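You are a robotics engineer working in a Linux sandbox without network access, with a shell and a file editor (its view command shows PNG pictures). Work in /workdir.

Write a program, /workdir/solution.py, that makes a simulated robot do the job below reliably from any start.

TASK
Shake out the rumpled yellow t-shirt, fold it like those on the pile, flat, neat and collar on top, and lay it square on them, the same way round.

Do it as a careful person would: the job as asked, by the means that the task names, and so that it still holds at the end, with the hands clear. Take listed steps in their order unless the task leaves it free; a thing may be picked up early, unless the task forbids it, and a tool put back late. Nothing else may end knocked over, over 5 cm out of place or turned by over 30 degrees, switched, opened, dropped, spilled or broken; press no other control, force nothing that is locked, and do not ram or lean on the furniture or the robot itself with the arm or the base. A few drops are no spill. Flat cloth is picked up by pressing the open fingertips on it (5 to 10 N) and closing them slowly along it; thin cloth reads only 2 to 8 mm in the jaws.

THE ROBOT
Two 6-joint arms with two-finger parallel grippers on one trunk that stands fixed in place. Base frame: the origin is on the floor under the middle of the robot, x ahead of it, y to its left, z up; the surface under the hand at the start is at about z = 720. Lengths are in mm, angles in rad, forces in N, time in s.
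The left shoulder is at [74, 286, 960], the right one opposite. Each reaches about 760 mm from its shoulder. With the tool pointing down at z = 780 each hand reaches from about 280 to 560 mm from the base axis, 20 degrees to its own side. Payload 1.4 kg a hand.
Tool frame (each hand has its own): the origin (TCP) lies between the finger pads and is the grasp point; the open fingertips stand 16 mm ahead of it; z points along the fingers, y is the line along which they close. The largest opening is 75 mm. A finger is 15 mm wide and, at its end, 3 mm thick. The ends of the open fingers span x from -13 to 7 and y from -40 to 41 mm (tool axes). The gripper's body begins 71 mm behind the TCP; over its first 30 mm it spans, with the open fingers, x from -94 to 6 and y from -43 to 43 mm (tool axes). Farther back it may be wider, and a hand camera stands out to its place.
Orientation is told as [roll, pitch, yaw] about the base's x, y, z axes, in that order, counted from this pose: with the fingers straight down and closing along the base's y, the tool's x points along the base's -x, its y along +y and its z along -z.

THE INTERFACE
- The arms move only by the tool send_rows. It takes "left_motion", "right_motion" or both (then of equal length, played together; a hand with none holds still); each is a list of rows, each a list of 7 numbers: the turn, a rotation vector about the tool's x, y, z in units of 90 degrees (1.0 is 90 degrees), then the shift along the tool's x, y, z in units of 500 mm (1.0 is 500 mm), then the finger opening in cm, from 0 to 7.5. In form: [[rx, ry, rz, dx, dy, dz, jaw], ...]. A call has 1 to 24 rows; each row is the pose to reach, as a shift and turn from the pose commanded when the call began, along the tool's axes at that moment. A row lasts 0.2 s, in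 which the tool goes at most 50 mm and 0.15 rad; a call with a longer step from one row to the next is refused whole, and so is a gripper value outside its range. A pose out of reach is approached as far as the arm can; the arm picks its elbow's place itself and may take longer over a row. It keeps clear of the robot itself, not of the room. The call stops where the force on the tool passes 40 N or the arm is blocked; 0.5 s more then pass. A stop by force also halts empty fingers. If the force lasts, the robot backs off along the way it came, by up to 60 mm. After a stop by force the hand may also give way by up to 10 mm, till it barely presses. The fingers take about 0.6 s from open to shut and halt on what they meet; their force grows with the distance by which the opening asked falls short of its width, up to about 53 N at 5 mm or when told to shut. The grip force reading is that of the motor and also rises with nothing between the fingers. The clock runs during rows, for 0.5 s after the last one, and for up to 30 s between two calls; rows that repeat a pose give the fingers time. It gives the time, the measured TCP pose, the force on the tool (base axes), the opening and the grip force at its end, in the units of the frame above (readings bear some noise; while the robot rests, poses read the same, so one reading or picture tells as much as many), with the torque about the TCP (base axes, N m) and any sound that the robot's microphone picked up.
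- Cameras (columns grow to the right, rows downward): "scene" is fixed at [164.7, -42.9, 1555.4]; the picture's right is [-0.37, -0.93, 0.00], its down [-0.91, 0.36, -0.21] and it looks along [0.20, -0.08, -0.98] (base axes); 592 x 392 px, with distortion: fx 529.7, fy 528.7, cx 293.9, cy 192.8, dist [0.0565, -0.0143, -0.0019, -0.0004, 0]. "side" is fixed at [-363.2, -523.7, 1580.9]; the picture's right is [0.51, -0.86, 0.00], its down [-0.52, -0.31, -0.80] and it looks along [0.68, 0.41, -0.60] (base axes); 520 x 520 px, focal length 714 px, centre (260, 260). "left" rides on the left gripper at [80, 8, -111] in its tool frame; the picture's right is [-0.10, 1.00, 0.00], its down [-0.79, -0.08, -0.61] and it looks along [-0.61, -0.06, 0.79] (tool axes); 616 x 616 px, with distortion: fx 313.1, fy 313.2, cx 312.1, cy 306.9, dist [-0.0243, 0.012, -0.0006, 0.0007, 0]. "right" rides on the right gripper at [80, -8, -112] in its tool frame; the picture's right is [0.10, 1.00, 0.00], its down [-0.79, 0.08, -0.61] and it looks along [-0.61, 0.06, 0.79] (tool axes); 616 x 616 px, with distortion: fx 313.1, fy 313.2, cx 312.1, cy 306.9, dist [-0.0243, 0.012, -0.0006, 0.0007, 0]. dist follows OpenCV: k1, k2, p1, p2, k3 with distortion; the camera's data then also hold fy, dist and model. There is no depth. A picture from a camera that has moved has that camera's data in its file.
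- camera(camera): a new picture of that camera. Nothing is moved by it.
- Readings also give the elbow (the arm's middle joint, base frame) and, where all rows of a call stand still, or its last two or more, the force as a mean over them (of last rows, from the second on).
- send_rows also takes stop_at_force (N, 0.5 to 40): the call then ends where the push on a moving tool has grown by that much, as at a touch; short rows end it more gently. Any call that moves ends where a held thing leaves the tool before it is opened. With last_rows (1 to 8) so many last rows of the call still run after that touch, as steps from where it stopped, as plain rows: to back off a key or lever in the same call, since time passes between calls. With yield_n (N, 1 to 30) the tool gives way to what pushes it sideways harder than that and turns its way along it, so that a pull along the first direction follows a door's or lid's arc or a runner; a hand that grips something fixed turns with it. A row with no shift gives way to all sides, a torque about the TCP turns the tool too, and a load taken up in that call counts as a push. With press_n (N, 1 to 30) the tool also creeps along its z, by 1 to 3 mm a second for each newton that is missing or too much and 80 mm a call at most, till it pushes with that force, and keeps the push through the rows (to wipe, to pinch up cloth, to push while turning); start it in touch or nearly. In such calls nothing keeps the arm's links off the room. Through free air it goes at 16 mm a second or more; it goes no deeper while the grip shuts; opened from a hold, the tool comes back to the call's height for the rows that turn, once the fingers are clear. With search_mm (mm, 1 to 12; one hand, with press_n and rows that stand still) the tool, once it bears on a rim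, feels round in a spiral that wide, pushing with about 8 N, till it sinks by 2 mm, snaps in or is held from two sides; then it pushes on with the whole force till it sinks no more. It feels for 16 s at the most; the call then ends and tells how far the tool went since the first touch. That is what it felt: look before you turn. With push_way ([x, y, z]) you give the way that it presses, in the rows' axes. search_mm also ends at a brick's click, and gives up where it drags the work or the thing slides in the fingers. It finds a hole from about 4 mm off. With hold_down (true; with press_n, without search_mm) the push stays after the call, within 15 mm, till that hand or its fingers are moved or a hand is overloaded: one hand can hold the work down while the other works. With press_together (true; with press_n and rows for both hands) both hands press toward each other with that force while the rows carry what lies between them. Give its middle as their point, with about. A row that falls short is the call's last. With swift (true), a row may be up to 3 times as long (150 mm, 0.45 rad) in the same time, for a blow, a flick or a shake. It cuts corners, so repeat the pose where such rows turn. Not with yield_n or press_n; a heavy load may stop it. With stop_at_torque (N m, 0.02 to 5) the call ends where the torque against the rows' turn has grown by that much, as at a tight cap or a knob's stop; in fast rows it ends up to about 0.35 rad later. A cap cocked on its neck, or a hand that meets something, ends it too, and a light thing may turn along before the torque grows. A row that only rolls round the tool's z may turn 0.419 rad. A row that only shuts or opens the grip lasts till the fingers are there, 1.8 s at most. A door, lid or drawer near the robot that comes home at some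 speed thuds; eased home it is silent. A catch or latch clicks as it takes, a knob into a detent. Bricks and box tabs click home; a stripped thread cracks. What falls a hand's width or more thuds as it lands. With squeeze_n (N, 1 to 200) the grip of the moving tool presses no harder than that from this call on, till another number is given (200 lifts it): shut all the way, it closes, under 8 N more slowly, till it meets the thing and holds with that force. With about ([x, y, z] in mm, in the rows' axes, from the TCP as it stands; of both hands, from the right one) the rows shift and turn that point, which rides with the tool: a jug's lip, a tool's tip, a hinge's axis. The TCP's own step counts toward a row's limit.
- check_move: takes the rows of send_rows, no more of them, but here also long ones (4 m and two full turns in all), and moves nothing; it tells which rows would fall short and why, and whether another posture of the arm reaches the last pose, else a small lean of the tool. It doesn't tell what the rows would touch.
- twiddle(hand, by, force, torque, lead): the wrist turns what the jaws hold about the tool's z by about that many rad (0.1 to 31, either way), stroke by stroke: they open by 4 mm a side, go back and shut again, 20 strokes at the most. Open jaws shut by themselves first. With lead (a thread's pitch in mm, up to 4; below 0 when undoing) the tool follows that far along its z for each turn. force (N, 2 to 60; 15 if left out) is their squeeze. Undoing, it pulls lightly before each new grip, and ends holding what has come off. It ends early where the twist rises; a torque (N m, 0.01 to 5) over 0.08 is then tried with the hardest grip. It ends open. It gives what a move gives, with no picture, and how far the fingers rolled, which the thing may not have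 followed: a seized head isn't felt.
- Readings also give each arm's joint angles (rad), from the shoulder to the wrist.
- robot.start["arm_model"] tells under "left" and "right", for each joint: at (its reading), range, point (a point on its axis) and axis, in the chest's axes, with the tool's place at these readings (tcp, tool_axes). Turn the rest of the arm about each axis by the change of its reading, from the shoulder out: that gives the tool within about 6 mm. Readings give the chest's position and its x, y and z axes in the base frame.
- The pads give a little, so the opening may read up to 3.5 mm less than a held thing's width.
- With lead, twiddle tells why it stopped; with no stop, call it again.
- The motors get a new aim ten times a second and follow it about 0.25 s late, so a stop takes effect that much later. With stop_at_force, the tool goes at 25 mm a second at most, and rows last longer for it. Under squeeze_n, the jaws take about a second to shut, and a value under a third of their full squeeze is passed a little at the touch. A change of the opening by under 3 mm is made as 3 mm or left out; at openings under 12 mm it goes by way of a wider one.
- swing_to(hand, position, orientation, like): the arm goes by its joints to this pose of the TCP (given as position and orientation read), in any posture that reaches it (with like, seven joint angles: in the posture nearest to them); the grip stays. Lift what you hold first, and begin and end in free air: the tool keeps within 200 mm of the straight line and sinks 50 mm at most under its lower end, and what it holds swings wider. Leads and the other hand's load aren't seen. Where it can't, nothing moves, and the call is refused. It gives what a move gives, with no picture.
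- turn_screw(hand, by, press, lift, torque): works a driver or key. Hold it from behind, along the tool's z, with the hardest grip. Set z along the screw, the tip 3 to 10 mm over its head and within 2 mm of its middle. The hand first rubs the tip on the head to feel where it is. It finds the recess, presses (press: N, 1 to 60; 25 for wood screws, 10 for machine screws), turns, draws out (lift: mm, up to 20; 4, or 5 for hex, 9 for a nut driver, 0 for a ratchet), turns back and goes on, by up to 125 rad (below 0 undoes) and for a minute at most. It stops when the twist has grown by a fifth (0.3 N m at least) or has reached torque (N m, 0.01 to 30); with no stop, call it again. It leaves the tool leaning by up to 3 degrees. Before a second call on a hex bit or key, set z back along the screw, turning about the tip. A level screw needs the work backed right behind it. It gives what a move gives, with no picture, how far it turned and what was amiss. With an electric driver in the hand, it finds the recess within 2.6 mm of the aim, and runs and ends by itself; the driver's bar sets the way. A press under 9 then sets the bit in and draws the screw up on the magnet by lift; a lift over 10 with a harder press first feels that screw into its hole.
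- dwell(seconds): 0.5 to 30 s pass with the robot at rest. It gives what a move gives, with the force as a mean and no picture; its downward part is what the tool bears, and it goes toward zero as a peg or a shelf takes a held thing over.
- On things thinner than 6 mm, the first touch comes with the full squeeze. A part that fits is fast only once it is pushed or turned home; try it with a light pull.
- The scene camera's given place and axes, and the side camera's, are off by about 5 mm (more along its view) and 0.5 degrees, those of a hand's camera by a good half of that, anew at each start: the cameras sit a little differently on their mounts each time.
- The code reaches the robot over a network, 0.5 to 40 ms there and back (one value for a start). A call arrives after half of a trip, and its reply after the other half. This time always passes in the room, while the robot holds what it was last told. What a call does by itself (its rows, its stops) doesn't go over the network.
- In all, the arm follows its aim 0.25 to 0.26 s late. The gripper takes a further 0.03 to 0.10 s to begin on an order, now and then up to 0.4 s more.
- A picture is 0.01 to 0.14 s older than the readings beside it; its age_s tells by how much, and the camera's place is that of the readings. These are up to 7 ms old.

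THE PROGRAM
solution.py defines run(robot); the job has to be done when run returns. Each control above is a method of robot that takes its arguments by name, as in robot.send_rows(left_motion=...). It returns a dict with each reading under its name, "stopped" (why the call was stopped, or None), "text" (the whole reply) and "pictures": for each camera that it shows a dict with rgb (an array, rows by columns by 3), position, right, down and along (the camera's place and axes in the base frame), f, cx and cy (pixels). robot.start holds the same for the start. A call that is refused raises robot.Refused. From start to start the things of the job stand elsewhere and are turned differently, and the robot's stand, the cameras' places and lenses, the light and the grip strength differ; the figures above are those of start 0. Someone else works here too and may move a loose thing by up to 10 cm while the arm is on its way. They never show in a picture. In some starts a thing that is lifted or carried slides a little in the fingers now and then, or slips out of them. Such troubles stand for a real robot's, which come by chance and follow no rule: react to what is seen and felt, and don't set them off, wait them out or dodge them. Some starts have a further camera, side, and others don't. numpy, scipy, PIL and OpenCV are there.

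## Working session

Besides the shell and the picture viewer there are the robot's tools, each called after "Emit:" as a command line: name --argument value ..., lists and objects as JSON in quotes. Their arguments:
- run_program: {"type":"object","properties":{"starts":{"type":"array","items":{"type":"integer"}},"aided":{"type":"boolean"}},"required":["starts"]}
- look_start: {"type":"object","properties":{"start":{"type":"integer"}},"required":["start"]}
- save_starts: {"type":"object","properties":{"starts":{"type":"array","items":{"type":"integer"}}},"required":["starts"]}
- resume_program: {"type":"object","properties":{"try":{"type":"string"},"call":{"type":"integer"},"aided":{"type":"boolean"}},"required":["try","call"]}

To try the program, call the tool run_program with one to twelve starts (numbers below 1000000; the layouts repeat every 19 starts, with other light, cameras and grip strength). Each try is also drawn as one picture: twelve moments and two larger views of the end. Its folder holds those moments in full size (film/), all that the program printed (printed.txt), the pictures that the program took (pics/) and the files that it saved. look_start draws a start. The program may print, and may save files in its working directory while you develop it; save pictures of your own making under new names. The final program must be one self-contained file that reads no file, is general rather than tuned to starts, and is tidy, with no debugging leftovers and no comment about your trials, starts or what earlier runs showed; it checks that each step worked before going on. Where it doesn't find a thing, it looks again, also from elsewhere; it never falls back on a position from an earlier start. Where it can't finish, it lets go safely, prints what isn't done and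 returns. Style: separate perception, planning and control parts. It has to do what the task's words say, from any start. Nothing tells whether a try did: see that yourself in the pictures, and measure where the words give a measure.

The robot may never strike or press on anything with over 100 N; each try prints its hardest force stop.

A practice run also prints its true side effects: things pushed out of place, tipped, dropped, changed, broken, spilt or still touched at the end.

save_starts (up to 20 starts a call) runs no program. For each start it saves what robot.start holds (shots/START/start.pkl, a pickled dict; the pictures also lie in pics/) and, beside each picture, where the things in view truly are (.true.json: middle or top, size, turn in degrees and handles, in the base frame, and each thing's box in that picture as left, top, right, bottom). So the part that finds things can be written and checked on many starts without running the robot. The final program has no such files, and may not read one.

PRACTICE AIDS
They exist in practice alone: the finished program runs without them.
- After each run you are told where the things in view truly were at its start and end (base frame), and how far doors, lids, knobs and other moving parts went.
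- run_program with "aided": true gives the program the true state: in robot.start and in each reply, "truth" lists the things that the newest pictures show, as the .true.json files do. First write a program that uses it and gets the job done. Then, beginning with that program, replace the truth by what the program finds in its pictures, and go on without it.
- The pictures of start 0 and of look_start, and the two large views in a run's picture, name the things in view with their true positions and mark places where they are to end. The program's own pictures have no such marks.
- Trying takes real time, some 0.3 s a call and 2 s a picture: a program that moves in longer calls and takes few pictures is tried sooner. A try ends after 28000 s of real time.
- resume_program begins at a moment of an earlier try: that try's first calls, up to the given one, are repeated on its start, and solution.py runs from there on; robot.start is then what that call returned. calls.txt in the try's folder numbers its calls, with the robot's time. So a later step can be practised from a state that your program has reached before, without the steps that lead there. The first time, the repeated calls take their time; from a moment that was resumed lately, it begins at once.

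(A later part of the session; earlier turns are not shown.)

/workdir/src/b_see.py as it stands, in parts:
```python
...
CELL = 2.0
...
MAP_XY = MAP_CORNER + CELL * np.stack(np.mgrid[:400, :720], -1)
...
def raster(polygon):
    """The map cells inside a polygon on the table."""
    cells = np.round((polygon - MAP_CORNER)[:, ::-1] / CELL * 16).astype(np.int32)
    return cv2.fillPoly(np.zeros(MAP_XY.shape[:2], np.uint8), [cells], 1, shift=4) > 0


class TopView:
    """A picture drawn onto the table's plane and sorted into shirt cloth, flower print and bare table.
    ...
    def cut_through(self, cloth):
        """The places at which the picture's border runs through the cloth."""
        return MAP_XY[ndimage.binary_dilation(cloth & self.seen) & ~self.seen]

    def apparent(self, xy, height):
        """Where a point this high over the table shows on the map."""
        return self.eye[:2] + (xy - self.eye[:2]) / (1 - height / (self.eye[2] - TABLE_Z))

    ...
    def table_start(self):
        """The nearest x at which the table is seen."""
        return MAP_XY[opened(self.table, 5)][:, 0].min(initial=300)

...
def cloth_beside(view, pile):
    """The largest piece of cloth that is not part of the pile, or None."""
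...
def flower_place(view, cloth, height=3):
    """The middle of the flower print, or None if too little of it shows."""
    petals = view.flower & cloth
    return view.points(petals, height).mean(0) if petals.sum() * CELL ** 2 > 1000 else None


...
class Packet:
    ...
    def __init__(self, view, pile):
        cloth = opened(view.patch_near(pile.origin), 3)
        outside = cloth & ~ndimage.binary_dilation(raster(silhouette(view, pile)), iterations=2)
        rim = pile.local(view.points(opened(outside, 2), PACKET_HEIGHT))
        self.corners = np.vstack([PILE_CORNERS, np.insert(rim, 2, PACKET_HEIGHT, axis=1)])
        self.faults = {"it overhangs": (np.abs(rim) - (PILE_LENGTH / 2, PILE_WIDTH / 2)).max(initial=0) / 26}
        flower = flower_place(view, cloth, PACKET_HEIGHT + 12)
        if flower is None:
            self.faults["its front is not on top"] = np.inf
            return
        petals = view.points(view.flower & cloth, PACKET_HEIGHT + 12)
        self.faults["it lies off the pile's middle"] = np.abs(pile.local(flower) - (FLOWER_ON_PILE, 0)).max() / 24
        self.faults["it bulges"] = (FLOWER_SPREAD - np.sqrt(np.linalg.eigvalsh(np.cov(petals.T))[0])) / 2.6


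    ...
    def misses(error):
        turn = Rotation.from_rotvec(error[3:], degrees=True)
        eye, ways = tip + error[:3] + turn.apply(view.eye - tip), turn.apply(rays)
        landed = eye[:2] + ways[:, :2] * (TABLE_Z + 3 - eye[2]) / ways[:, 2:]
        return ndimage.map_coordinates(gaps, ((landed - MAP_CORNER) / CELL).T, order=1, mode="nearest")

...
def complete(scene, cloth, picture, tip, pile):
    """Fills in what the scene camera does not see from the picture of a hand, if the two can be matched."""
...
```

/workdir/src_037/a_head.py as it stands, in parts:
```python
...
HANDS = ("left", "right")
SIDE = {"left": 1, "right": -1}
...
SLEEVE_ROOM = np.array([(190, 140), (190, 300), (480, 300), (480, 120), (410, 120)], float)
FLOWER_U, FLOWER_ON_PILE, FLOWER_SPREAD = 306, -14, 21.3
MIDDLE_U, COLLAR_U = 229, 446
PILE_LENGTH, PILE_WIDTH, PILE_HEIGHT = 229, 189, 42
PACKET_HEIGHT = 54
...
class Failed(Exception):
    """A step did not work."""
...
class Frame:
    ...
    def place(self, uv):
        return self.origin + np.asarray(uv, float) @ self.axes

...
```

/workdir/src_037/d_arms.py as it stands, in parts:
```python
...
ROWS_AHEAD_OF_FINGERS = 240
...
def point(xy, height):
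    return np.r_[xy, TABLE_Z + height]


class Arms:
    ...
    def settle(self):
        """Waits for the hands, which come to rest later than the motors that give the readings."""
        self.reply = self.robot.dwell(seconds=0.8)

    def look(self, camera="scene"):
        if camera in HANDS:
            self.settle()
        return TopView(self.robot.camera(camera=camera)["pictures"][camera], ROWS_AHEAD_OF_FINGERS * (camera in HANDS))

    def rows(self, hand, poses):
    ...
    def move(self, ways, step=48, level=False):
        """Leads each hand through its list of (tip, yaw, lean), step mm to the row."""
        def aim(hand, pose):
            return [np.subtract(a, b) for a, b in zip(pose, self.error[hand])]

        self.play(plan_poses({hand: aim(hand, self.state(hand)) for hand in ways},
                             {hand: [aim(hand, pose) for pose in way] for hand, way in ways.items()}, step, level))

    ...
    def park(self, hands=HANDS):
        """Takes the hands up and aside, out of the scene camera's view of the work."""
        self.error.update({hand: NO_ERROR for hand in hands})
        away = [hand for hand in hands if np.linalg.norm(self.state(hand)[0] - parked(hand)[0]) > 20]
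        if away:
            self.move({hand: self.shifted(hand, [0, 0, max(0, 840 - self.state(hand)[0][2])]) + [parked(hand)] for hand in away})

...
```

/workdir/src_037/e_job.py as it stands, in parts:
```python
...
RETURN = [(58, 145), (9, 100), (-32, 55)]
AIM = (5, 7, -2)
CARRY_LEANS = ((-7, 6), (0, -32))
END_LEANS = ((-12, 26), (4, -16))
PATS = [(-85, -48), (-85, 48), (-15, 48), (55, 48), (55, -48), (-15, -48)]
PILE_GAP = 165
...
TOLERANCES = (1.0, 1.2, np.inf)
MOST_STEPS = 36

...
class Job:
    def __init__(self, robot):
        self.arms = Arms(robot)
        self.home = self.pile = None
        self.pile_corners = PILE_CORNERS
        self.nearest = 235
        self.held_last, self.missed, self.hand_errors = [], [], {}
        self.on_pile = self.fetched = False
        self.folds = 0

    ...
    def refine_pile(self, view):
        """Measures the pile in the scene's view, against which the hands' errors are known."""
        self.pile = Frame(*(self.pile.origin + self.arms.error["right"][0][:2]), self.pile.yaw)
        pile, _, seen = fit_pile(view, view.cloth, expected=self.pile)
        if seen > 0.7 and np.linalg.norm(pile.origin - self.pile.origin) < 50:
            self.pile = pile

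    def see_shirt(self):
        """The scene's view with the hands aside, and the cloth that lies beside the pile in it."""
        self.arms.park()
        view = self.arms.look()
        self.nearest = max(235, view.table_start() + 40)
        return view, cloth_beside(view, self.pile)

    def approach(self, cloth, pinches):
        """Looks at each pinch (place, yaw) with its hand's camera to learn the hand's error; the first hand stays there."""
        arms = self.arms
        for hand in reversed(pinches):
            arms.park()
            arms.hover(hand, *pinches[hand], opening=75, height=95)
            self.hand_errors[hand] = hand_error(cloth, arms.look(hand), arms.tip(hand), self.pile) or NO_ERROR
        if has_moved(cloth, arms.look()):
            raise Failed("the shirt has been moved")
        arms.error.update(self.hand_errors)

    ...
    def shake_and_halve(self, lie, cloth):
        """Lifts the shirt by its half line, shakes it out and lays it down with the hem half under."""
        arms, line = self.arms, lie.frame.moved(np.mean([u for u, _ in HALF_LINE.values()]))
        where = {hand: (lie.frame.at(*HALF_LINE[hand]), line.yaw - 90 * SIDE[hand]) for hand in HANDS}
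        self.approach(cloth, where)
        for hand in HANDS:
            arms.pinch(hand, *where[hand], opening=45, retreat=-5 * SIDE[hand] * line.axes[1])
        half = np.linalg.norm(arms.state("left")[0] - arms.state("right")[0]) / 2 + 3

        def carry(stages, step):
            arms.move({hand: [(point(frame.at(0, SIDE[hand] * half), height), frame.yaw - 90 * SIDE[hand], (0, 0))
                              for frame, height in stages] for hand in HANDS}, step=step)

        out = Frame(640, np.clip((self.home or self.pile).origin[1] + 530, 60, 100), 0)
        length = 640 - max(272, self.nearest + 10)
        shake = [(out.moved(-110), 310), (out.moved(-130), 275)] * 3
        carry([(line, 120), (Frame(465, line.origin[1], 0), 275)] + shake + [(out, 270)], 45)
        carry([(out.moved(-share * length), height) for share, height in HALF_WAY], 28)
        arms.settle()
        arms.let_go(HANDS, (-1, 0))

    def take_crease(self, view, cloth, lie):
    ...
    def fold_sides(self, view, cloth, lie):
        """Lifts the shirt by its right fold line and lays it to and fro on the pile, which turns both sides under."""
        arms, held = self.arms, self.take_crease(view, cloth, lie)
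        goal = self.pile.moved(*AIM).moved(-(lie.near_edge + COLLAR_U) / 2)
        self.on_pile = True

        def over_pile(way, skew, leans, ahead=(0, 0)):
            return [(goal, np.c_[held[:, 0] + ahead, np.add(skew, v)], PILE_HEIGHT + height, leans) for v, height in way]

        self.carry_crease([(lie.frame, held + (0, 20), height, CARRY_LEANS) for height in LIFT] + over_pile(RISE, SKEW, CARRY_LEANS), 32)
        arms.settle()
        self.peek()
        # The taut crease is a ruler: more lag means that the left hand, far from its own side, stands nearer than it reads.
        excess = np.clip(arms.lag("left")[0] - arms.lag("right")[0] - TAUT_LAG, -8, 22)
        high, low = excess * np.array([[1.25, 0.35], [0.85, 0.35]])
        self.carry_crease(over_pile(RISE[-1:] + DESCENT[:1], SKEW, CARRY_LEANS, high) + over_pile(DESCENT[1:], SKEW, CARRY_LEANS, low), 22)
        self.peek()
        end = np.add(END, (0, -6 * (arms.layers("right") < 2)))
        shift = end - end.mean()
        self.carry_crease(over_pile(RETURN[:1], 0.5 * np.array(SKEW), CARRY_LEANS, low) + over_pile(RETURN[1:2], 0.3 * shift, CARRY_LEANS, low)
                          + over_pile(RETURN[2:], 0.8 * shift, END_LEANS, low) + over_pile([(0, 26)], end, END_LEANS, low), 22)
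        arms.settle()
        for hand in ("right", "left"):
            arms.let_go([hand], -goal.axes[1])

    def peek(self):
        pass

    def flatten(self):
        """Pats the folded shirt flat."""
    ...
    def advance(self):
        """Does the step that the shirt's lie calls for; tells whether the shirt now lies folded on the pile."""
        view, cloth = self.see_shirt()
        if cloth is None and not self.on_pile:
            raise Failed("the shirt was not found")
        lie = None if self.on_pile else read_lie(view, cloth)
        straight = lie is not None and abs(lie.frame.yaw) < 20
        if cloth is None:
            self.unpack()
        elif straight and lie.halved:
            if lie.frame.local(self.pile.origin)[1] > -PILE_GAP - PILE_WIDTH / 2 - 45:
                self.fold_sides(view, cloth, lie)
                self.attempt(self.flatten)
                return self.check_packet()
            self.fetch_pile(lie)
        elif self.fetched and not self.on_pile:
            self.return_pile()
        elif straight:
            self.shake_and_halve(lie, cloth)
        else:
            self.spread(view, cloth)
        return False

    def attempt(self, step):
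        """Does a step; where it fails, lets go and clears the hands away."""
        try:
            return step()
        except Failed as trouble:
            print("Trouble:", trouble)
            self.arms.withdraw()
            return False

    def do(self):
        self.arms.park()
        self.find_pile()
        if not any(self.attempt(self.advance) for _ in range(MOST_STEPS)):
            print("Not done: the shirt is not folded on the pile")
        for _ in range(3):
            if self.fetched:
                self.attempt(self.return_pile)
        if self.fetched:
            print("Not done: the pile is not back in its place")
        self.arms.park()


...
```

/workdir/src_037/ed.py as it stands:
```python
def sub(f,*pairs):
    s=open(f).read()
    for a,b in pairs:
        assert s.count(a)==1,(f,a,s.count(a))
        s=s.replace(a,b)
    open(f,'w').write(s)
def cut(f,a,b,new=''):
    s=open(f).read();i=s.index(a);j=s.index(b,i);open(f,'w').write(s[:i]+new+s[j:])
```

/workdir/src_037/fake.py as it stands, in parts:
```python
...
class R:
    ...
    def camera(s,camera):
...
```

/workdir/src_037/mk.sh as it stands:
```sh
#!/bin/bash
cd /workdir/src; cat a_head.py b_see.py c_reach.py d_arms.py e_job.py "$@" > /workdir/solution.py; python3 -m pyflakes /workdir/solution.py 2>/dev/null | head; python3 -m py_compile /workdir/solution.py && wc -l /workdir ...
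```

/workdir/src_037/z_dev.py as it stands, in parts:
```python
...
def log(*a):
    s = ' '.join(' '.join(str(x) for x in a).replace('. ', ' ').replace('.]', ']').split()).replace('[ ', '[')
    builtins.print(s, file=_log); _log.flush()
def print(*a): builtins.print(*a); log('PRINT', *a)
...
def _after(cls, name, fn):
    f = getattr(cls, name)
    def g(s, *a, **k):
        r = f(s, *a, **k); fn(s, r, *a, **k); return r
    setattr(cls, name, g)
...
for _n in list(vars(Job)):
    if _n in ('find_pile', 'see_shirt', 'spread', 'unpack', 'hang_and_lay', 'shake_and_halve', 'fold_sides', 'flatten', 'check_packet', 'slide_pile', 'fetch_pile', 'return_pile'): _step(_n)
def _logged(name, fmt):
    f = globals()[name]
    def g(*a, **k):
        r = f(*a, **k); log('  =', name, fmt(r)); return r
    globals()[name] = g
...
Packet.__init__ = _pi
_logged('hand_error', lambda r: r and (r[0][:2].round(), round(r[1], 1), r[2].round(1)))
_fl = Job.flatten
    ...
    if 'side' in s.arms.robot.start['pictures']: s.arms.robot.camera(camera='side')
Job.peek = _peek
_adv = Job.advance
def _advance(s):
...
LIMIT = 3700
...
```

View /workdir/m1.png

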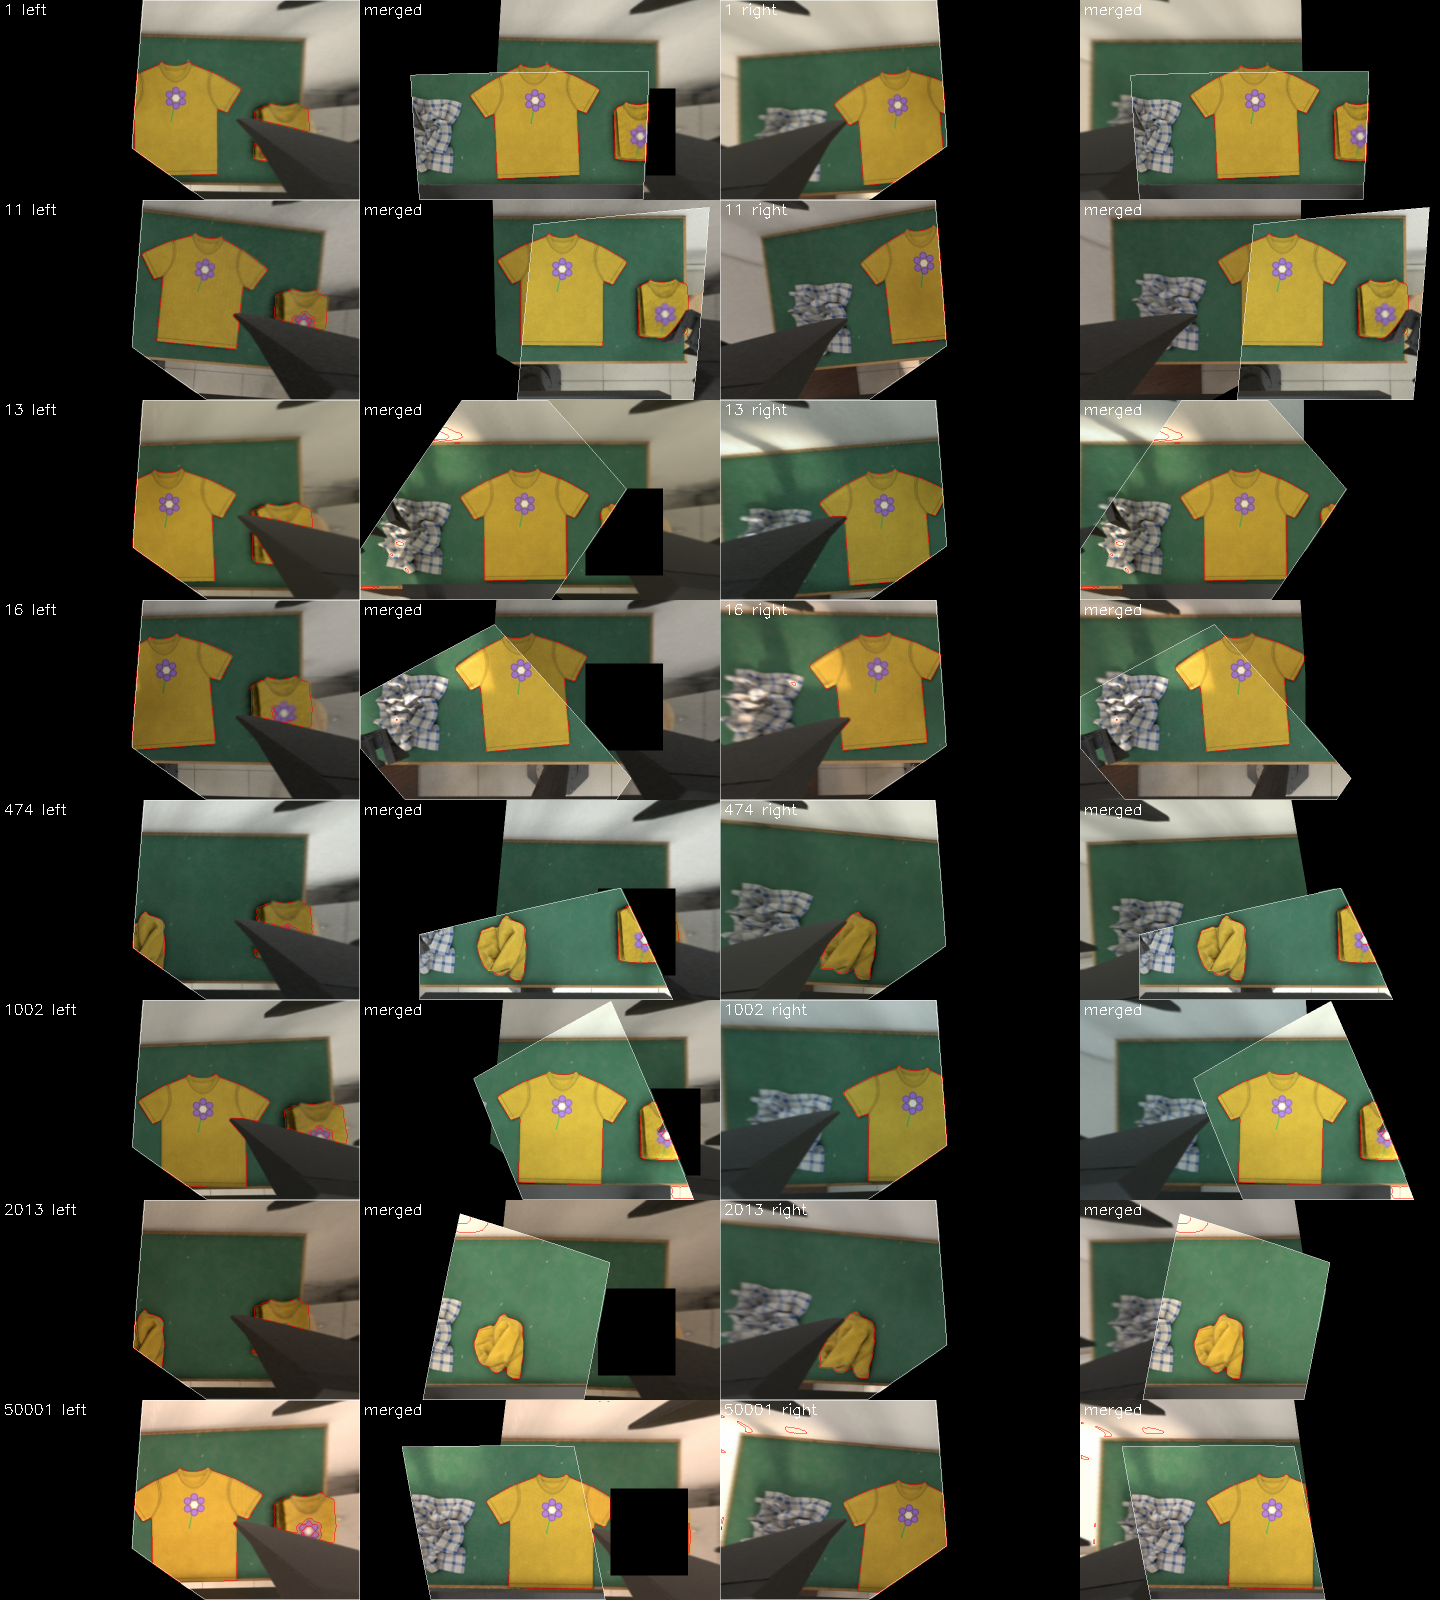

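```bash
cd /workdir/src; cat > e3.py <<'E'
from ed import *
sub('a_head.py',('''FLOWER_U, FLOWER_ON_PILE, FLOWER_SPREAD = 306, -14, 21.3
''','''FLOWER_U, FLOWER_ON_PILE, FLOWER_SPREAD = 306, -14, 21.3
FLOWER_ROOM = np.array([(FLOWER_ON_PILE, 0) + 55 * np.array([np.cos(a), np.sin(a)]) for a in np.arange(8) * np.pi / 4])
'''))
sub('b_see.py',('''        flower = flower_place(view, cloth, PACKET_HEIGHT + 12)
''','''        if not view.seen[raster(view.apparent(pile.place(FLOWER_ROOM), PACKET_HEIGHT + 12))].all():
            return
        flower = flower_place(view, cloth, PACKET_HEIGHT + 12)
'''))
sub('d_arms.py',('''    def look(self, camera="scene"):
        if camera in HANDS:
            self.settle()
        return TopView(self.robot.camera(camera=camera)["pictures"][camera], ROWS_AHEAD_OF_FINGERS * (camera in HANDS))
''','''    def picture(self, camera):
        if camera in HANDS:
            self.settle()
        return self.robot.camera(camera=camera)["pictures"][camera]

    def look(self, camera="scene"):
        return TopView(self.picture(camera), ROWS_AHEAD_OF_FINGERS * (camera in HANDS))
'''))
cut('e_job.py','    def see_shirt(','    def approach(','''    def overview(self, hand, aside):
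        """The picture that a hand takes from high over the table, this far to its own side, and where its tip then was."""
        self.arms.move({hand: [(point((430, aside * SIDE[hand]), 400), -90 * SIDE[hand], (0, 0))]})
        picture, tip = self.arms.picture(hand), self.arms.tip(hand)
        self.arms.park()
        return picture, tip

    def search_shirt(self):
        """Looks for the shirt with one hand's camera after the other."""
        for hand in HANDS:
            view = TopView(self.overview(hand, 280)[0])
            cloth = cloth_beside(view, self.pile)
            if cloth is not None:
                return view, cloth
        raise Failed("the shirt was not found")

    def see_shirt(self):
        """A view of the table, and the cloth that lies beside the pile in it; a hand's camera adds what the scene's misses."""
        self.arms.park()
        view = self.arms.look()
        self.nearest = max(235, view.table_start() + 40)
        cloth = cloth_beside(view, self.pile)
        if cloth is None:
            return (view, None) if self.on_pile else self.search_shirt()
        cut, middle = view.cut_through(cloth)[:, 1], MAP_XY[cloth][:, 1].mean()
        if len(cut) * CELL > 200:
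            hand = "left" if cut.mean() > middle else "right"
            complete(view, cloth, *self.overview(hand, np.clip(middle * SIDE[hand] + 200, 60, 280)), self.pile)
        return view, cloth_beside(view, self.pile)

''')
sub('e_job.py',('AIM = (5, 7, -2)','AIM = (2, 8, -2)'),
('(55, -48), (-15, -48)]','(55, -48), (-15, -48), (-58, -56), (-97, -56)]'),
('if seen > 0.7 and','if seen > 0.5 and'),
('''        if cloth is None and not self.on_pile:
            raise Failed("the shirt was not found")
''',''),
('''        arms.settle()
        self.peek()
''','''        arms.settle()
'''),
('''        self.peek()
        end =''','''        end ='''),
('''    def peek(self):
        pass

''',''),
('MOST_STEPS = 36','MOST_STEPS, MOST_TROUBLES = 36, 12'),
('self.folds = 0','self.folds = self.troubles = 0'),
('''            print("Trouble:", trouble)
''','''            print("Trouble:", trouble)
            self.troubles += 1
'''),
('for _ in range(MOST_STEPS)):','for _ in range(MOST_STEPS) if self.troubles < MOST_TROUBLES):'))
sub('z_dev.py',("'fetch_pile', 'return_pile')","'fetch_pile', 'return_pile', 'overview')"),
("_logged('hand_error'","_logged('camera_error', lambda r: None if r is None else r.round(1)); _logged('hand_error'"),
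("Job.peek = _peek\n","""_NP = [0]
def _patted(s, r, *a):
    _NP[0] += 1
    if _NP[0] % len(PATS) in (6, 7): _STEP.append('patted'); s.robot.camera(camera='scene'); _STEP.pop()
_after(Arms, 'pat', _patted)
"""))
E
python3 e3.py; cat > v1.py <<'E'

def setup(robot):
    import os
    s = os.getcwd().split('_start')[-1]
    s = int(s) if s.isdigit() else -1
    globals().update(VARS.get(s, {})); log('V', s, VARS.get(s))
A = dict(TAG='A', TOLERANCES=(99, 99), LIMIT=2400)
H = dict(TAG='H', TOLERANCES=(99, 99), LIMIT=3900)
R = dict(TAG='R', TOLERANCES=(0, 99), LIMIT=3900)
VARS = {**{s: A for s in (11, 16, 50001, 496, 498, 499, 503, 504)}, **{s: H for s in (474, 512)}, **{s: R for s in (509, 511)}, 1: globals()[__import__('os').environ.get('V', 'A')]}
E
bash mk.sh z_dev.py v1.py; cat fake.py | head -50; V=A python3 fake.py "((326,-96,-1),(471,-488,0))" 2>&1 | tail -8
```

```text
1206 /workdir/solution.py
import sys,os,pickle,numpy as np,cv2
os.makedirs('/tmp/fk_start1',exist_ok=True);os.chdir('/tmp/fk_start1')
G={};exec(open('/workdir/solution.py').read(),G);globals().update({k:G[k] for k in('Frame','Rotation','FINGERS_DOWN','BODY','HANDS')})
class R:
    class Refused(Exception):pass
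    def __init__(s,hem=(190,-64,-2),pile=(371,-488,0)):
        s.start=pickle.load(open('/workdir/shots/0/start.pkl','rb'));s.st=dict(s.start);s.shirt=Frame(*hem);s.folds=0;s.pile=Frame(*pile);s.held={};s.rel=0;s.on=False
    def pose(s,h):return np.array(s.st[h+'_position'],float),Rotation.from_euler('xyz',s.st[h+'_orientation']).as_matrix()@FINGERS_DOWN
    def check_move(s,**k):return dict(text='every row is in reach')
    def dwell(s,**k):return dict(s.st)
    def send_rows(s,**k):
        n=0
        for h in HANDS:
            rows=k.get(h+'_motion')
            if not rows:continue
            assert 1<=len(rows)<=24 and (n in(0,len(rows)));n=len(rows);p,Q=s.pose(h);pp,QQ=p,Q;m=3 if k.get('swift') else 1
            for r in rows:
                assert 0<=r[6]<=7.5
                a=p+Q@np.array(r[3:6])*500;A=Q@Rotation.from_rotvec(np.array(r[:3])*np.pi/2).as_matrix()
                assert np.linalg.norm(a-pp)<=50*m and Rotation.from_matrix(A@QQ.T).magnitude()<=.15*m,(a,pp)
                t=a+16*A[:,2];mg=G['pose_margin'](h,t,A)
                if mg<-6:print('margin',h,t.round(),round(float(mg)))
                if h=='right' and t[2]<745 and r[6]>7:
                    u,v=s.pile.local(t[:2])
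                    if abs(u)<115 and abs(v)<94:s.pile=Frame(*(s.pile.origin+(a-pp)[:2]),0)
                pp,QQ=a,A
            s.st[h+'_position']=list(a);s.st[h+'_orientation']=list(Rotation.from_matrix(A@FINGERS_DOWN).as_euler('xyz'))
            if r[6]==0:s.held.setdefault(h,t)
            elif h in s.held:
                t0=s.held.pop(h);s.rel+=1
                if s.rel%2==0:
                    s.folds=(s.folds+1)%3;s.shirt=Frame(88,60,0) if s.folds else Frame(200,90,0);s.on=s.folds>1;s.st['f']=s.folds
            s.st[h+'_grip_width']=r[6]*10 or 6.5;s.st[h+"_finger_force"]=20;s.st[h+'_wrist_force']=[0,0,8 if 'press_n' in k else 0]
        s.st['time']+=.2*n+.5;s.st.update(stopped=None,text='time: 1');return dict(s.st)
    def camera(s,camera):
        c=dict(s.start['pictures'][camera]);c['dist']=np.zeros(5)
        if camera in HANDS:
            p,Q=s.pose(camera);c.update(position=p+Q@[80,-8,-112],right=Q@[.1,1,0],down=Q@[-.79,.08,-.61],along=Q@[-.61,.06,.79])
        H,W=c['rgb'].shape[:2];im=np.zeros((H,W,3),np.uint8);im[:]=(50,110,75)
        def poly(P,z,col):
            P=np.vstack([np.linspace(a,b,8) for a,b in zip(P,np.roll(P,-1,0))]);q=G['project'](c,np.c_[P,np.full(len(P),720+z)]);q=q[q[:,0]!=-10]
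            if len(q)>2:cv2.fillPoly(im,[q.round().astype(np.int32)],col)
        def fl(p,z):poly(p+38*np.c_[np.cos(np.arange(12)*.52),np.sin(np.arange(12)*.52)],z,(170,110,200))
        Yc=(200,160,40)
        if not s.on:poly(s.shirt.place(np.maximum(BODY,(205*s.folds,-999))),3,Yc);fl(s.shirt.at(309),3)
        for z in range(8,60 if s.on else 40,7):poly(s.pile.place([(-114,94),(92,94),(112,55),(112,-55),(92,-94),(-114,-94)]),z,Yc)
        fl(s.pile.at(-10),z);c['rgb']=im
        return dict(s.st,pictures={camera:c})
if __name__=='__main__':
    r=R(*eval(sys.argv[1])) if len(sys.argv)>1 else R();G['run'](r);print(r.pile,r.st['time'])
Fold 1 is not quite neat: it bulges
F(457,-484,0.0) 180.39999999999986
```

Emit:
run_program --starts '[11,16,50001,496,498,499,503,504,474,512,509,511]' --aided true

```text
start 11: the program ran to its end; ended at 233 s after 171 calls; force stops 0; side effects: none; picture: runs/040_start11/film.png
truly, at the start (base frame, mm): yellow t-shirt middle [554.0, -95.0, 722.0], its own corners (two of the hem, then the upper outer ends) [[325.0, 74.0, 722.0], [321.0, -259.0, 722.0], [666.0, -349.0, 723.0], [672.0, 156.0, 723.0]], the middle of its top edge [757.0, -98.0, 722.0], 100% lying open; checked tea towel middle [464.0, 360.0, 733.0], its own corners [[303.0, 254.0, 721.0], [587.0, 213.0, 721.0], [617.0, 466.0, 721.0], [340.0, 479.0, 721.0]], 48% lying open; folded yellow t-shirt middle [471.0, -488.0, 751.0], turned -89.0 degrees; folded yellow t-shirt middle [469.0, -485.0, 730.0], turned -91.0 degrees
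truly, at the end (base frame, mm): yellow t-shirt middle [469.0, -477.0, 773.0], its own corners (two of the hem, then the upper outer ends) [[549.0, -478.0, 767.0], [524.0, -521.0, 767.0], [471.0, -456.0, 771.0], [543.0, -482.0, 763.0]], the middle of its top edge [590.0, -473.0, 762.0], 29% lying open; folded yellow t-shirt middle [475.0, -483.0, 751.0], turned -92.0 degrees; folded yellow t-shirt middle [473.0, -483.0, 730.0], turned -91.0 degrees; checked tea towel middle [464.0, 360.0, 733.0], its own corners [[303.0, 254.0, 721.0], [587.0, 213.0, 721.0], [617.0, 466.0, 721.0], [340.0, 479.0, 721.0]], 48% lying open

start 16: the program ran to its end; ended at 234 s after 170 calls; force stops 0; side effects: none; picture: runs/040_start16/film.png
truly, at the start (base frame, mm): yellow t-shirt middle [546.0, 69.0, 722.0], its own corners (two of the hem, then the upper outer ends) [[301.0, 214.0, 722.0], [330.0, -117.0, 722.0], [682.0, -173.0, 723.0], [638.0, 330.0, 723.0]], the middle of its top edge [748.0, 86.0, 722.0], 100% lying open; folded yellow t-shirt middle [471.0, -338.0, 751.0], turned -89.0 degrees; folded yellow t-shirt middle [469.0, -335.0, 730.0], turned -91.0 degrees
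truly, at the end (base frame, mm): yellow t-shirt middle [455.0, -320.0, 773.0], its own corners (two of the hem, then the upper outer ends) [[536.0, -330.0, 764.0], [554.0, -384.0, 763.0], [481.0, -305.0, 775.0], [504.0, -297.0, 763.0]], the middle of its top edge [569.0, -301.0, 763.0], 27% lying open; folded yellow t-shirt middle [462.0, -346.0, 751.0], turned -86.0 degrees; folded yellow t-shirt middle [460.0, -334.0, 730.0], turned -87.0 degrees; checked tea towel middle [464.0, 510.0, 733.0], its own corners [[303.0, 404.0, 721.0], [587.0, 364.0, 721.0], [617.0, 617.0, 721.0], [339.0, 629.0, 721.0]], 48% lying open

start 50001: the program ran to its end; ended at 241 s after 177 calls; force stops 0; side effects: none; picture: runs/040_start50001/film.png
truly, at the start (base frame, mm): yellow t-shirt middle [384.0, -42.0, 722.0], its own corners (two of the hem, then the upper outer ends) [[154.0, 126.0, 722.0], [152.0, -207.0, 722.0], [497.0, -295.0, 723.0], [500.0, 209.0, 723.0]], the middle of its top edge [587.0, -43.0, 722.0], 100% lying open; folded yellow t-shirt middle [371.0, -438.0, 751.0], turned -89.0 degrees; folded yellow t-shirt middle [369.0, -435.0, 730.0], turned -91.0 degrees; checked tea towel middle [364.0, 410.0, 733.0], its own corners [[203.0, 304.0, 721.0], [487.0, 263.0, 721.0], [517.0, 516.0, 721.0], [240.0, 529.0, 721.0]], 48% lying open
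truly, at the end (base frame, mm): yellow t-shirt middle [376.0, -410.0, 772.0], its own corners (two of the hem, then the upper outer ends) [[465.0, -421.0, 769.0], [435.0, -457.0, 770.0], [392.0, -388.0, 775.0], [456.0, -399.0, 762.0]], the middle of its top edge [495.0, -390.0, 763.0], 27% lying open; folded yellow t-shirt middle [391.0, -441.0, 751.0], turned -88.0 degrees; checked tea towel middle [364.0, 410.0, 733.0], its own corners [[203.0, 304.0, 721.0], [480.0, 261.0, 721.0], [518.0, 516.0, 721.0], [240.0, 529.0, 721.0]], 48% lying open; folded yellow t-shirt middle [388.0, -428.0, 730.0], turned -89.0 degrees

start 496: the program ran to its end; ended at 238 s after 170 calls; force stops 0; side effects: none; picture: runs/040_start496/film.png
truly, at the start (base frame, mm): yellow t-shirt middle [428.0, -19.0, 722.0], its own corners (two of the hem, then the upper outer ends) [[202.0, 154.0, 722.0], [192.0, -179.0, 722.0], [535.0, -275.0, 722.0], [550.0, 229.0, 723.0]], the middle of its top edge [631.0, -25.0, 722.0], 100% lying open; folded yellow t-shirt middle [371.0, -438.0, 751.0], turned -89.0 degrees; folded yellow t-shirt middle [369.0, -435.0, 730.0], turned -91.0 degrees; checked tea towel middle [364.0, 410.0, 733.0], its own corners [[203.0, 304.0, 721.0], [487.0, 263.0, 721.0], [517.0, 516.0, 721.0], [240.0, 529.0, 721.0]], 48% lying open
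truly, at the end (base frame, mm): yellow t-shirt middle [364.0, -439.0, 773.0], its own corners (two of the hem, then the upper outer ends) [[459.0, -416.0, 763.0], [449.0, -489.0, 774.0], [392.0, -401.0, 771.0], [425.0, -437.0, 763.0]], the middle of its top edge [473.0, -425.0, 764.0], 28% lying open; folded yellow t-shirt middle [374.0, -437.0, 751.0], turned -88.0 degrees; checked tea towel middle [364.0, 410.0, 733.0], its own corners [[203.0, 304.0, 721.0], [486.0, 263.0, 721.0], [517.0, 516.0, 721.0], [240.0, 529.0, 721.0]], 48% lying open; folded yellow t-shirt middle [375.0, -436.0, 730.0], turned -89.0 degrees

start 498: the program ran to its end; ended at 230 s after 163 calls; force stops 0; side effects: none; picture: runs/040_start498/film.png
truly, at the start (base frame, mm): yellow t-shirt middle [456.0, -31.0, 722.0], its own corners (two of the hem, then the upper outer ends) [[216.0, 123.0, 722.0], [234.0, -209.0, 722.0], [584.0, -277.0, 723.0], [557.0, 227.0, 723.0]], the middle of its top edge [659.0, -20.0, 722.0], 100% lying open; checked tea towel middle [414.0, 410.0, 733.0], its own corners [[253.0, 304.0, 721.0], [537.0, 263.0, 721.0], [567.0, 516.0, 721.0], [290.0, 529.0, 721.0]], 48% lying open; folded yellow t-shirt middle [421.0, -438.0, 751.0], turned -89.0 degrees; folded yellow t-shirt middle [419.0, -435.0, 730.0], turned -91.0 degrees
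truly, at the end (base frame, mm): yellow t-shirt middle [427.0, -441.0, 773.0], its own corners (two of the hem, then the upper outer ends) [[518.0, -445.0, 767.0], [504.0, -452.0, 773.0], [430.0, -403.0, 771.0], [514.0, -459.0, 763.0]], the middle of its top edge [541.0, -447.0, 768.0], 28% lying open; folded yellow t-shirt middle [437.0, -436.0, 751.0], turned -90.0 degrees; checked tea towel middle [414.0, 410.0, 733.0], its own corners [[253.0, 304.0, 721.0], [537.0, 263.0, 721.0], [567.0, 516.0, 721.0], [290.0, 529.0, 721.0]], 48% lying open; folded yellow t-shirt middle [435.0, -438.0, 730.0], turned -90.0 degrees

start 499: the program ran to its end; ended at 232 s after 170 calls; force stops 0; side effects: none; picture: runs/040_start499/film.png
truly, at the start (base frame, mm): yellow t-shirt middle [435.0, -31.0, 722.0], its own corners (two of the hem, then the upper outer ends) [[215.0, 151.0, 722.0], [193.0, -182.0, 722.0], [533.0, -290.0, 723.0], [566.0, 214.0, 723.0]], the middle of its top edge [638.0, -44.0, 722.0], 100% lying open; folded yellow t-shirt middle [371.0, -438.0, 751.0], turned -89.0 degrees; folded yellow t-shirt middle [369.0, -435.0, 730.0], turned -91.0 degrees; checked tea towel middle [364.0, 410.0, 733.0], its own corners [[203.0, 304.0, 721.0], [487.0, 263.0, 721.0], [517.0, 516.0, 721.0], [240.0, 529.0, 721.0]], 48% lying open
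truly, at the end (base frame, mm): yellow t-shirt middle [370.0, -427.0, 772.0], its own corners (two of the hem, then the upper outer ends) [[458.0, -420.0, 763.0], [457.0, -449.0, 763.0], [379.0, -390.0, 771.0], [440.0, -429.0, 763.0]], the middle of its top edge [489.0, -425.0, 765.0], 29% lying open; folded yellow t-shirt middle [383.0, -430.0, 751.0], turned -89.0 degrees; checked tea towel middle [364.0, 410.0, 733.0], its own corners [[203.0, 304.0, 721.0], [486.0, 263.0, 721.0], [517.0, 516.0, 721.0], [240.0, 529.0, 721.0]], 48% lying open; folded yellow t-shirt middle [382.0, -430.0, 730.0], turned -90.0 degrees

start 503: the program ran to its end; ended at 224 s after 168 calls; force stops 0; side effects: none; picture: runs/040_start503/film.png
truly, at the start (base frame, mm): yellow t-shirt middle [437.0, -45.0, 722.0], its own corners (two of the hem, then the upper outer ends) [[205.0, 121.0, 722.0], [206.0, -212.0, 722.0], [553.0, -297.0, 723.0], [551.0, 208.0, 723.0]], the middle of its top edge [640.0, -45.0, 722.0], 100% lying open; folded yellow t-shirt middle [371.0, -438.0, 751.0], turned -89.0 degrees; folded yellow t-shirt middle [369.0, -435.0, 730.0], turned -91.0 degrees
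truly, at the end (base frame, mm): yellow t-shirt middle [386.0, -432.0, 772.0], its own corners (two of the hem, then the upper outer ends) [[478.0, -431.0, 763.0], [452.0, -468.0, 768.0], [384.0, -402.0, 770.0], [447.0, -434.0, 763.0]], the middle of its top edge [503.0, -428.0, 763.0], 29% lying open; folded yellow t-shirt middle [394.0, -431.0, 751.0], turned -90.0 degrees; checked tea towel middle [364.0, 410.0, 733.0], its own corners [[203.0, 304.0, 721.0], [485.0, 263.0, 721.0], [517.0, 516.0, 721.0], [240.0, 529.0, 721.0]], 48% lying open; folded yellow t-shirt middle [392.0, -432.0, 730.0], turned -90.0 degrees

start 504: the program ran to its end; ended at 218 s after 155 calls; force stops 0; side effects: none; picture: runs/040_start504/film.png
truly, at the start (base frame, mm): yellow t-shirt middle [401.0, 25.0, 722.0], its own corners (two of the hem, then the upper outer ends) [[159.0, 177.0, 722.0], [181.0, -156.0, 722.0], [532.0, -219.0, 723.0], [499.0, 284.0, 723.0]], the middle of its top edge [604.0, 38.0, 722.0], 100% lying open; folded yellow t-shirt middle [371.0, -388.0, 751.0], turned -89.0 degrees; folded yellow t-shirt middle [369.0, -385.0, 730.0], turned -91.0 degrees; checked tea towel middle [364.0, 460.0, 733.0], its own corners [[203.0, 354.0, 721.0], [487.0, 313.0, 721.0], [517.0, 566.0, 721.0], [240.0, 579.0, 721.0]], 48% lying open
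truly, at the end (base frame, mm): yellow t-shirt middle [381.0, -378.0, 775.0], its own corners (two of the hem, then the upper outer ends) [[465.0, -392.0, 767.0], [461.0, -421.0, 774.0], [407.0, -323.0, 770.0], [461.0, -416.0, 763.0]], the middle of its top edge [489.0, -372.0, 763.0], 24% lying open; folded yellow t-shirt middle [390.0, -390.0, 751.0], turned -89.0 degrees; checked tea towel middle [364.0, 460.0, 733.0], its own corners [[203.0, 354.0, 721.0], [487.0, 313.0, 721.0], [517.0, 566.0, 721.0], [240.0, 579.0, 721.0]], 48% lying open; folded yellow t-shirt middle [389.0, -389.0, 730.0], turned -89.0 degrees

start 474: the program ran to its end; ended at 626 s after 362 calls; force stops 0; side effects: none; picture: runs/040_start474/film.png
truly, at the start (base frame, mm): yellow t-shirt middle [302.0, 144.0, 747.0], its own corners (two of the hem, then the upper outer ends) [[294.0, 137.0, 721.0], [351.0, 153.0, 721.0], [390.0, 163.0, 722.0], [213.0, 121.0, 721.0]], the middle of its top edge [403.0, 108.0, 723.0], 24% lying open; folded yellow t-shirt middle [371.0, -388.0, 751.0], turned -89.0 degrees; folded yellow t-shirt middle [369.0, -385.0, 730.0], turned -91.0 degrees
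truly, at the end (base frame, mm): yellow t-shirt middle [385.0, 27.0, 731.0], its own corners (two of the hem, then the upper outer ends) [[283.0, 124.0, 735.0], [262.0, -110.0, 738.0], [500.0, -126.0, 721.0], [501.0, 192.0, 727.0]], the middle of its top edge [529.0, 35.0, 742.0], 60% lying open; folded yellow t-shirt middle [371.0, -388.0, 751.0], turned -89.0 degrees; checked tea towel middle [364.0, 460.0, 733.0], its own corners [[203.0, 354.0, 721.0], [487.0, 313.0, 721.0], [517.0, 566.0, 721.0], [240.0, 579.0, 721.0]], 48% lying open; folded yellow t-shirt middle [369.0, -385.0, 730.0], turned -91.0 degrees
Trouble: the left hand did not get to its place

start 512: the program ran to its end; ended at 444 s after 309 calls; force stops 0; side effects: none; picture: runs/040_start512/film.png
truly, at the start (base frame, mm): yellow t-shirt middle [302.0, 144.0, 747.0], its own corners (two of the hem, then the upper outer ends) [[294.0, 137.0, 721.0], [351.0, 153.0, 721.0], [390.0, 163.0, 722.0], [213.0, 121.0, 721.0]], the middle of its top edge [403.0, 108.0, 723.0], 24% lying open; folded yellow t-shirt middle [371.0, -388.0, 751.0], turned -89.0 degrees; folded yellow t-shirt middle [369.0, -385.0, 730.0], turned -91.0 degrees; checked tea towel middle [364.0, 460.0, 733.0], its own corners [[203.0, 354.0, 721.0], [487.0, 313.0, 721.0], [517.0, 566.0, 721.0], [240.0, 579.0, 721.0]], 48% lying open
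truly, at the end (base frame, mm): yellow t-shirt middle [364.0, -381.0, 772.0], its own corners (two of the hem, then the upper outer ends) [[401.0, -396.0, 769.0], [433.0, -400.0, 770.0], [404.0, -345.0, 776.0], [421.0, -341.0, 763.0]], the middle of its top edge [491.0, -356.0, 763.0], 29% lying open; folded yellow t-shirt middle [385.0, -389.0, 751.0], turned -87.0 degrees; checked tea towel middle [364.0, 460.0, 733.0], its own corners [[203.0, 354.0, 721.0], [487.0, 313.0, 721.0], [517.0, 566.0, 721.0], [240.0, 579.0, 721.0]], 48% lying open; folded yellow t-shirt middle [385.0, -388.0, 730.0], turned -89.0 degrees
Trouble: the left hand could not pinch the cloth

start 509: the program ran to its end; ended at 475 s after 352 calls; force stops 0; side effects: none; picture: runs/040_start509/film.png
truly, at the start (base frame, mm): yellow t-shirt middle [397.0, 70.0, 722.0], its own corners (two of the hem, then the upper outer ends) [[159.0, 228.0, 722.0], [172.0, -105.0, 722.0], [521.0, -178.0, 723.0], [502.0, 327.0, 723.0]], the middle of its top edge [600.0, 78.0, 722.0], 100% lying open; folded yellow t-shirt middle [371.0, -338.0, 751.0], turned -89.0 degrees; folded yellow t-shirt middle [369.0, -335.0, 730.0], turned -91.0 degrees; checked tea towel middle [364.0, 510.0, 733.0], its own corners [[203.0, 404.0, 721.0], [487.0, 363.0, 721.0], [517.0, 616.0, 721.0], [240.0, 629.0, 721.0]], 48% lying open
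truly, at the end (base frame, mm): yellow t-shirt middle [325.0, 161.0, 738.0], its own corners (two of the hem, then the upper outer ends) [[469.0, 66.0, 727.0], [334.0, 127.0, 767.0], [299.0, 161.0, 772.0], [514.0, 124.0, 728.0]], the middle of its top edge [352.0, 112.0, 766.0], 28% lying open; folded yellow t-shirt middle [371.0, -342.0, 751.0], turned -88.0 degrees; folded yellow t-shirt middle [370.0, -343.0, 730.0], turned -88.0 degrees; checked tea towel middle [364.0, 510.0, 733.0], its own corners [[203.0, 404.0, 721.0], [487.0, 363.0, 721.0], [517.0, 616.0, 721.0], [240.0, 629.0, 721.0]], 48% lying open
Trouble: the right hand did not get to its place
Trouble: the right hand did not get to its place
Trouble: the right hand did not get to its place
Trouble: the right hand did not get to its place
Trouble: the right hand did not get to its place
Trouble: the right hand did not get to its place
Trouble: the left hand did not get to its place

start 511: the program ran to its end; ended at 522 s after 331 calls; force stops 0; side effects: none; picture: runs/040_start511/film.png
truly, at the start (base frame, mm): yellow t-shirt middle [460.0, 110.0, 722.0], its own corners (two of the hem, then the upper outer ends) [[221.0, 266.0, 722.0], [236.0, -67.0, 722.0], [586.0, -137.0, 723.0], [563.0, 367.0, 723.0]], the middle of its top edge [663.0, 119.0, 722.0], 100% lying open; folded yellow t-shirt middle [371.0, -288.0, 751.0], turned -89.0 degrees; folded yellow t-shirt middle [369.0, -285.0, 730.0], turned -91.0 degrees; checked tea towel middle [364.0, 560.0, 733.0], its own corners [[203.0, 454.0, 721.0], [487.0, 413.0, 721.0], [517.0, 666.0, 721.0], [240.0, 679.0, 721.0]], 48% lying open
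truly, at the end (base frame, mm): yellow t-shirt middle [361.0, 97.0, 727.0], its own corners (two of the hem, then the upper outer ends) [[420.0, -132.0, 722.0], [240.0, -50.0, 726.0], [254.0, 271.0, 733.0], [591.0, 73.0, 722.0]], the middle of its top edge [428.0, 270.0, 726.0], 80% lying open; folded yellow t-shirt middle [373.0, -283.0, 751.0], turned -91.0 degrees; folded yellow t-shirt middle [371.0, -285.0, 730.0], turned -91.0 degrees; checked tea towel middle [364.0, 560.0, 733.0], its own corners [[203.0, 454.0, 721.0], [487.0, 413.0, 721.0], [517.0, 666.0, 721.0], [240.0, 679.0, 721.0]], 48% lying open
```

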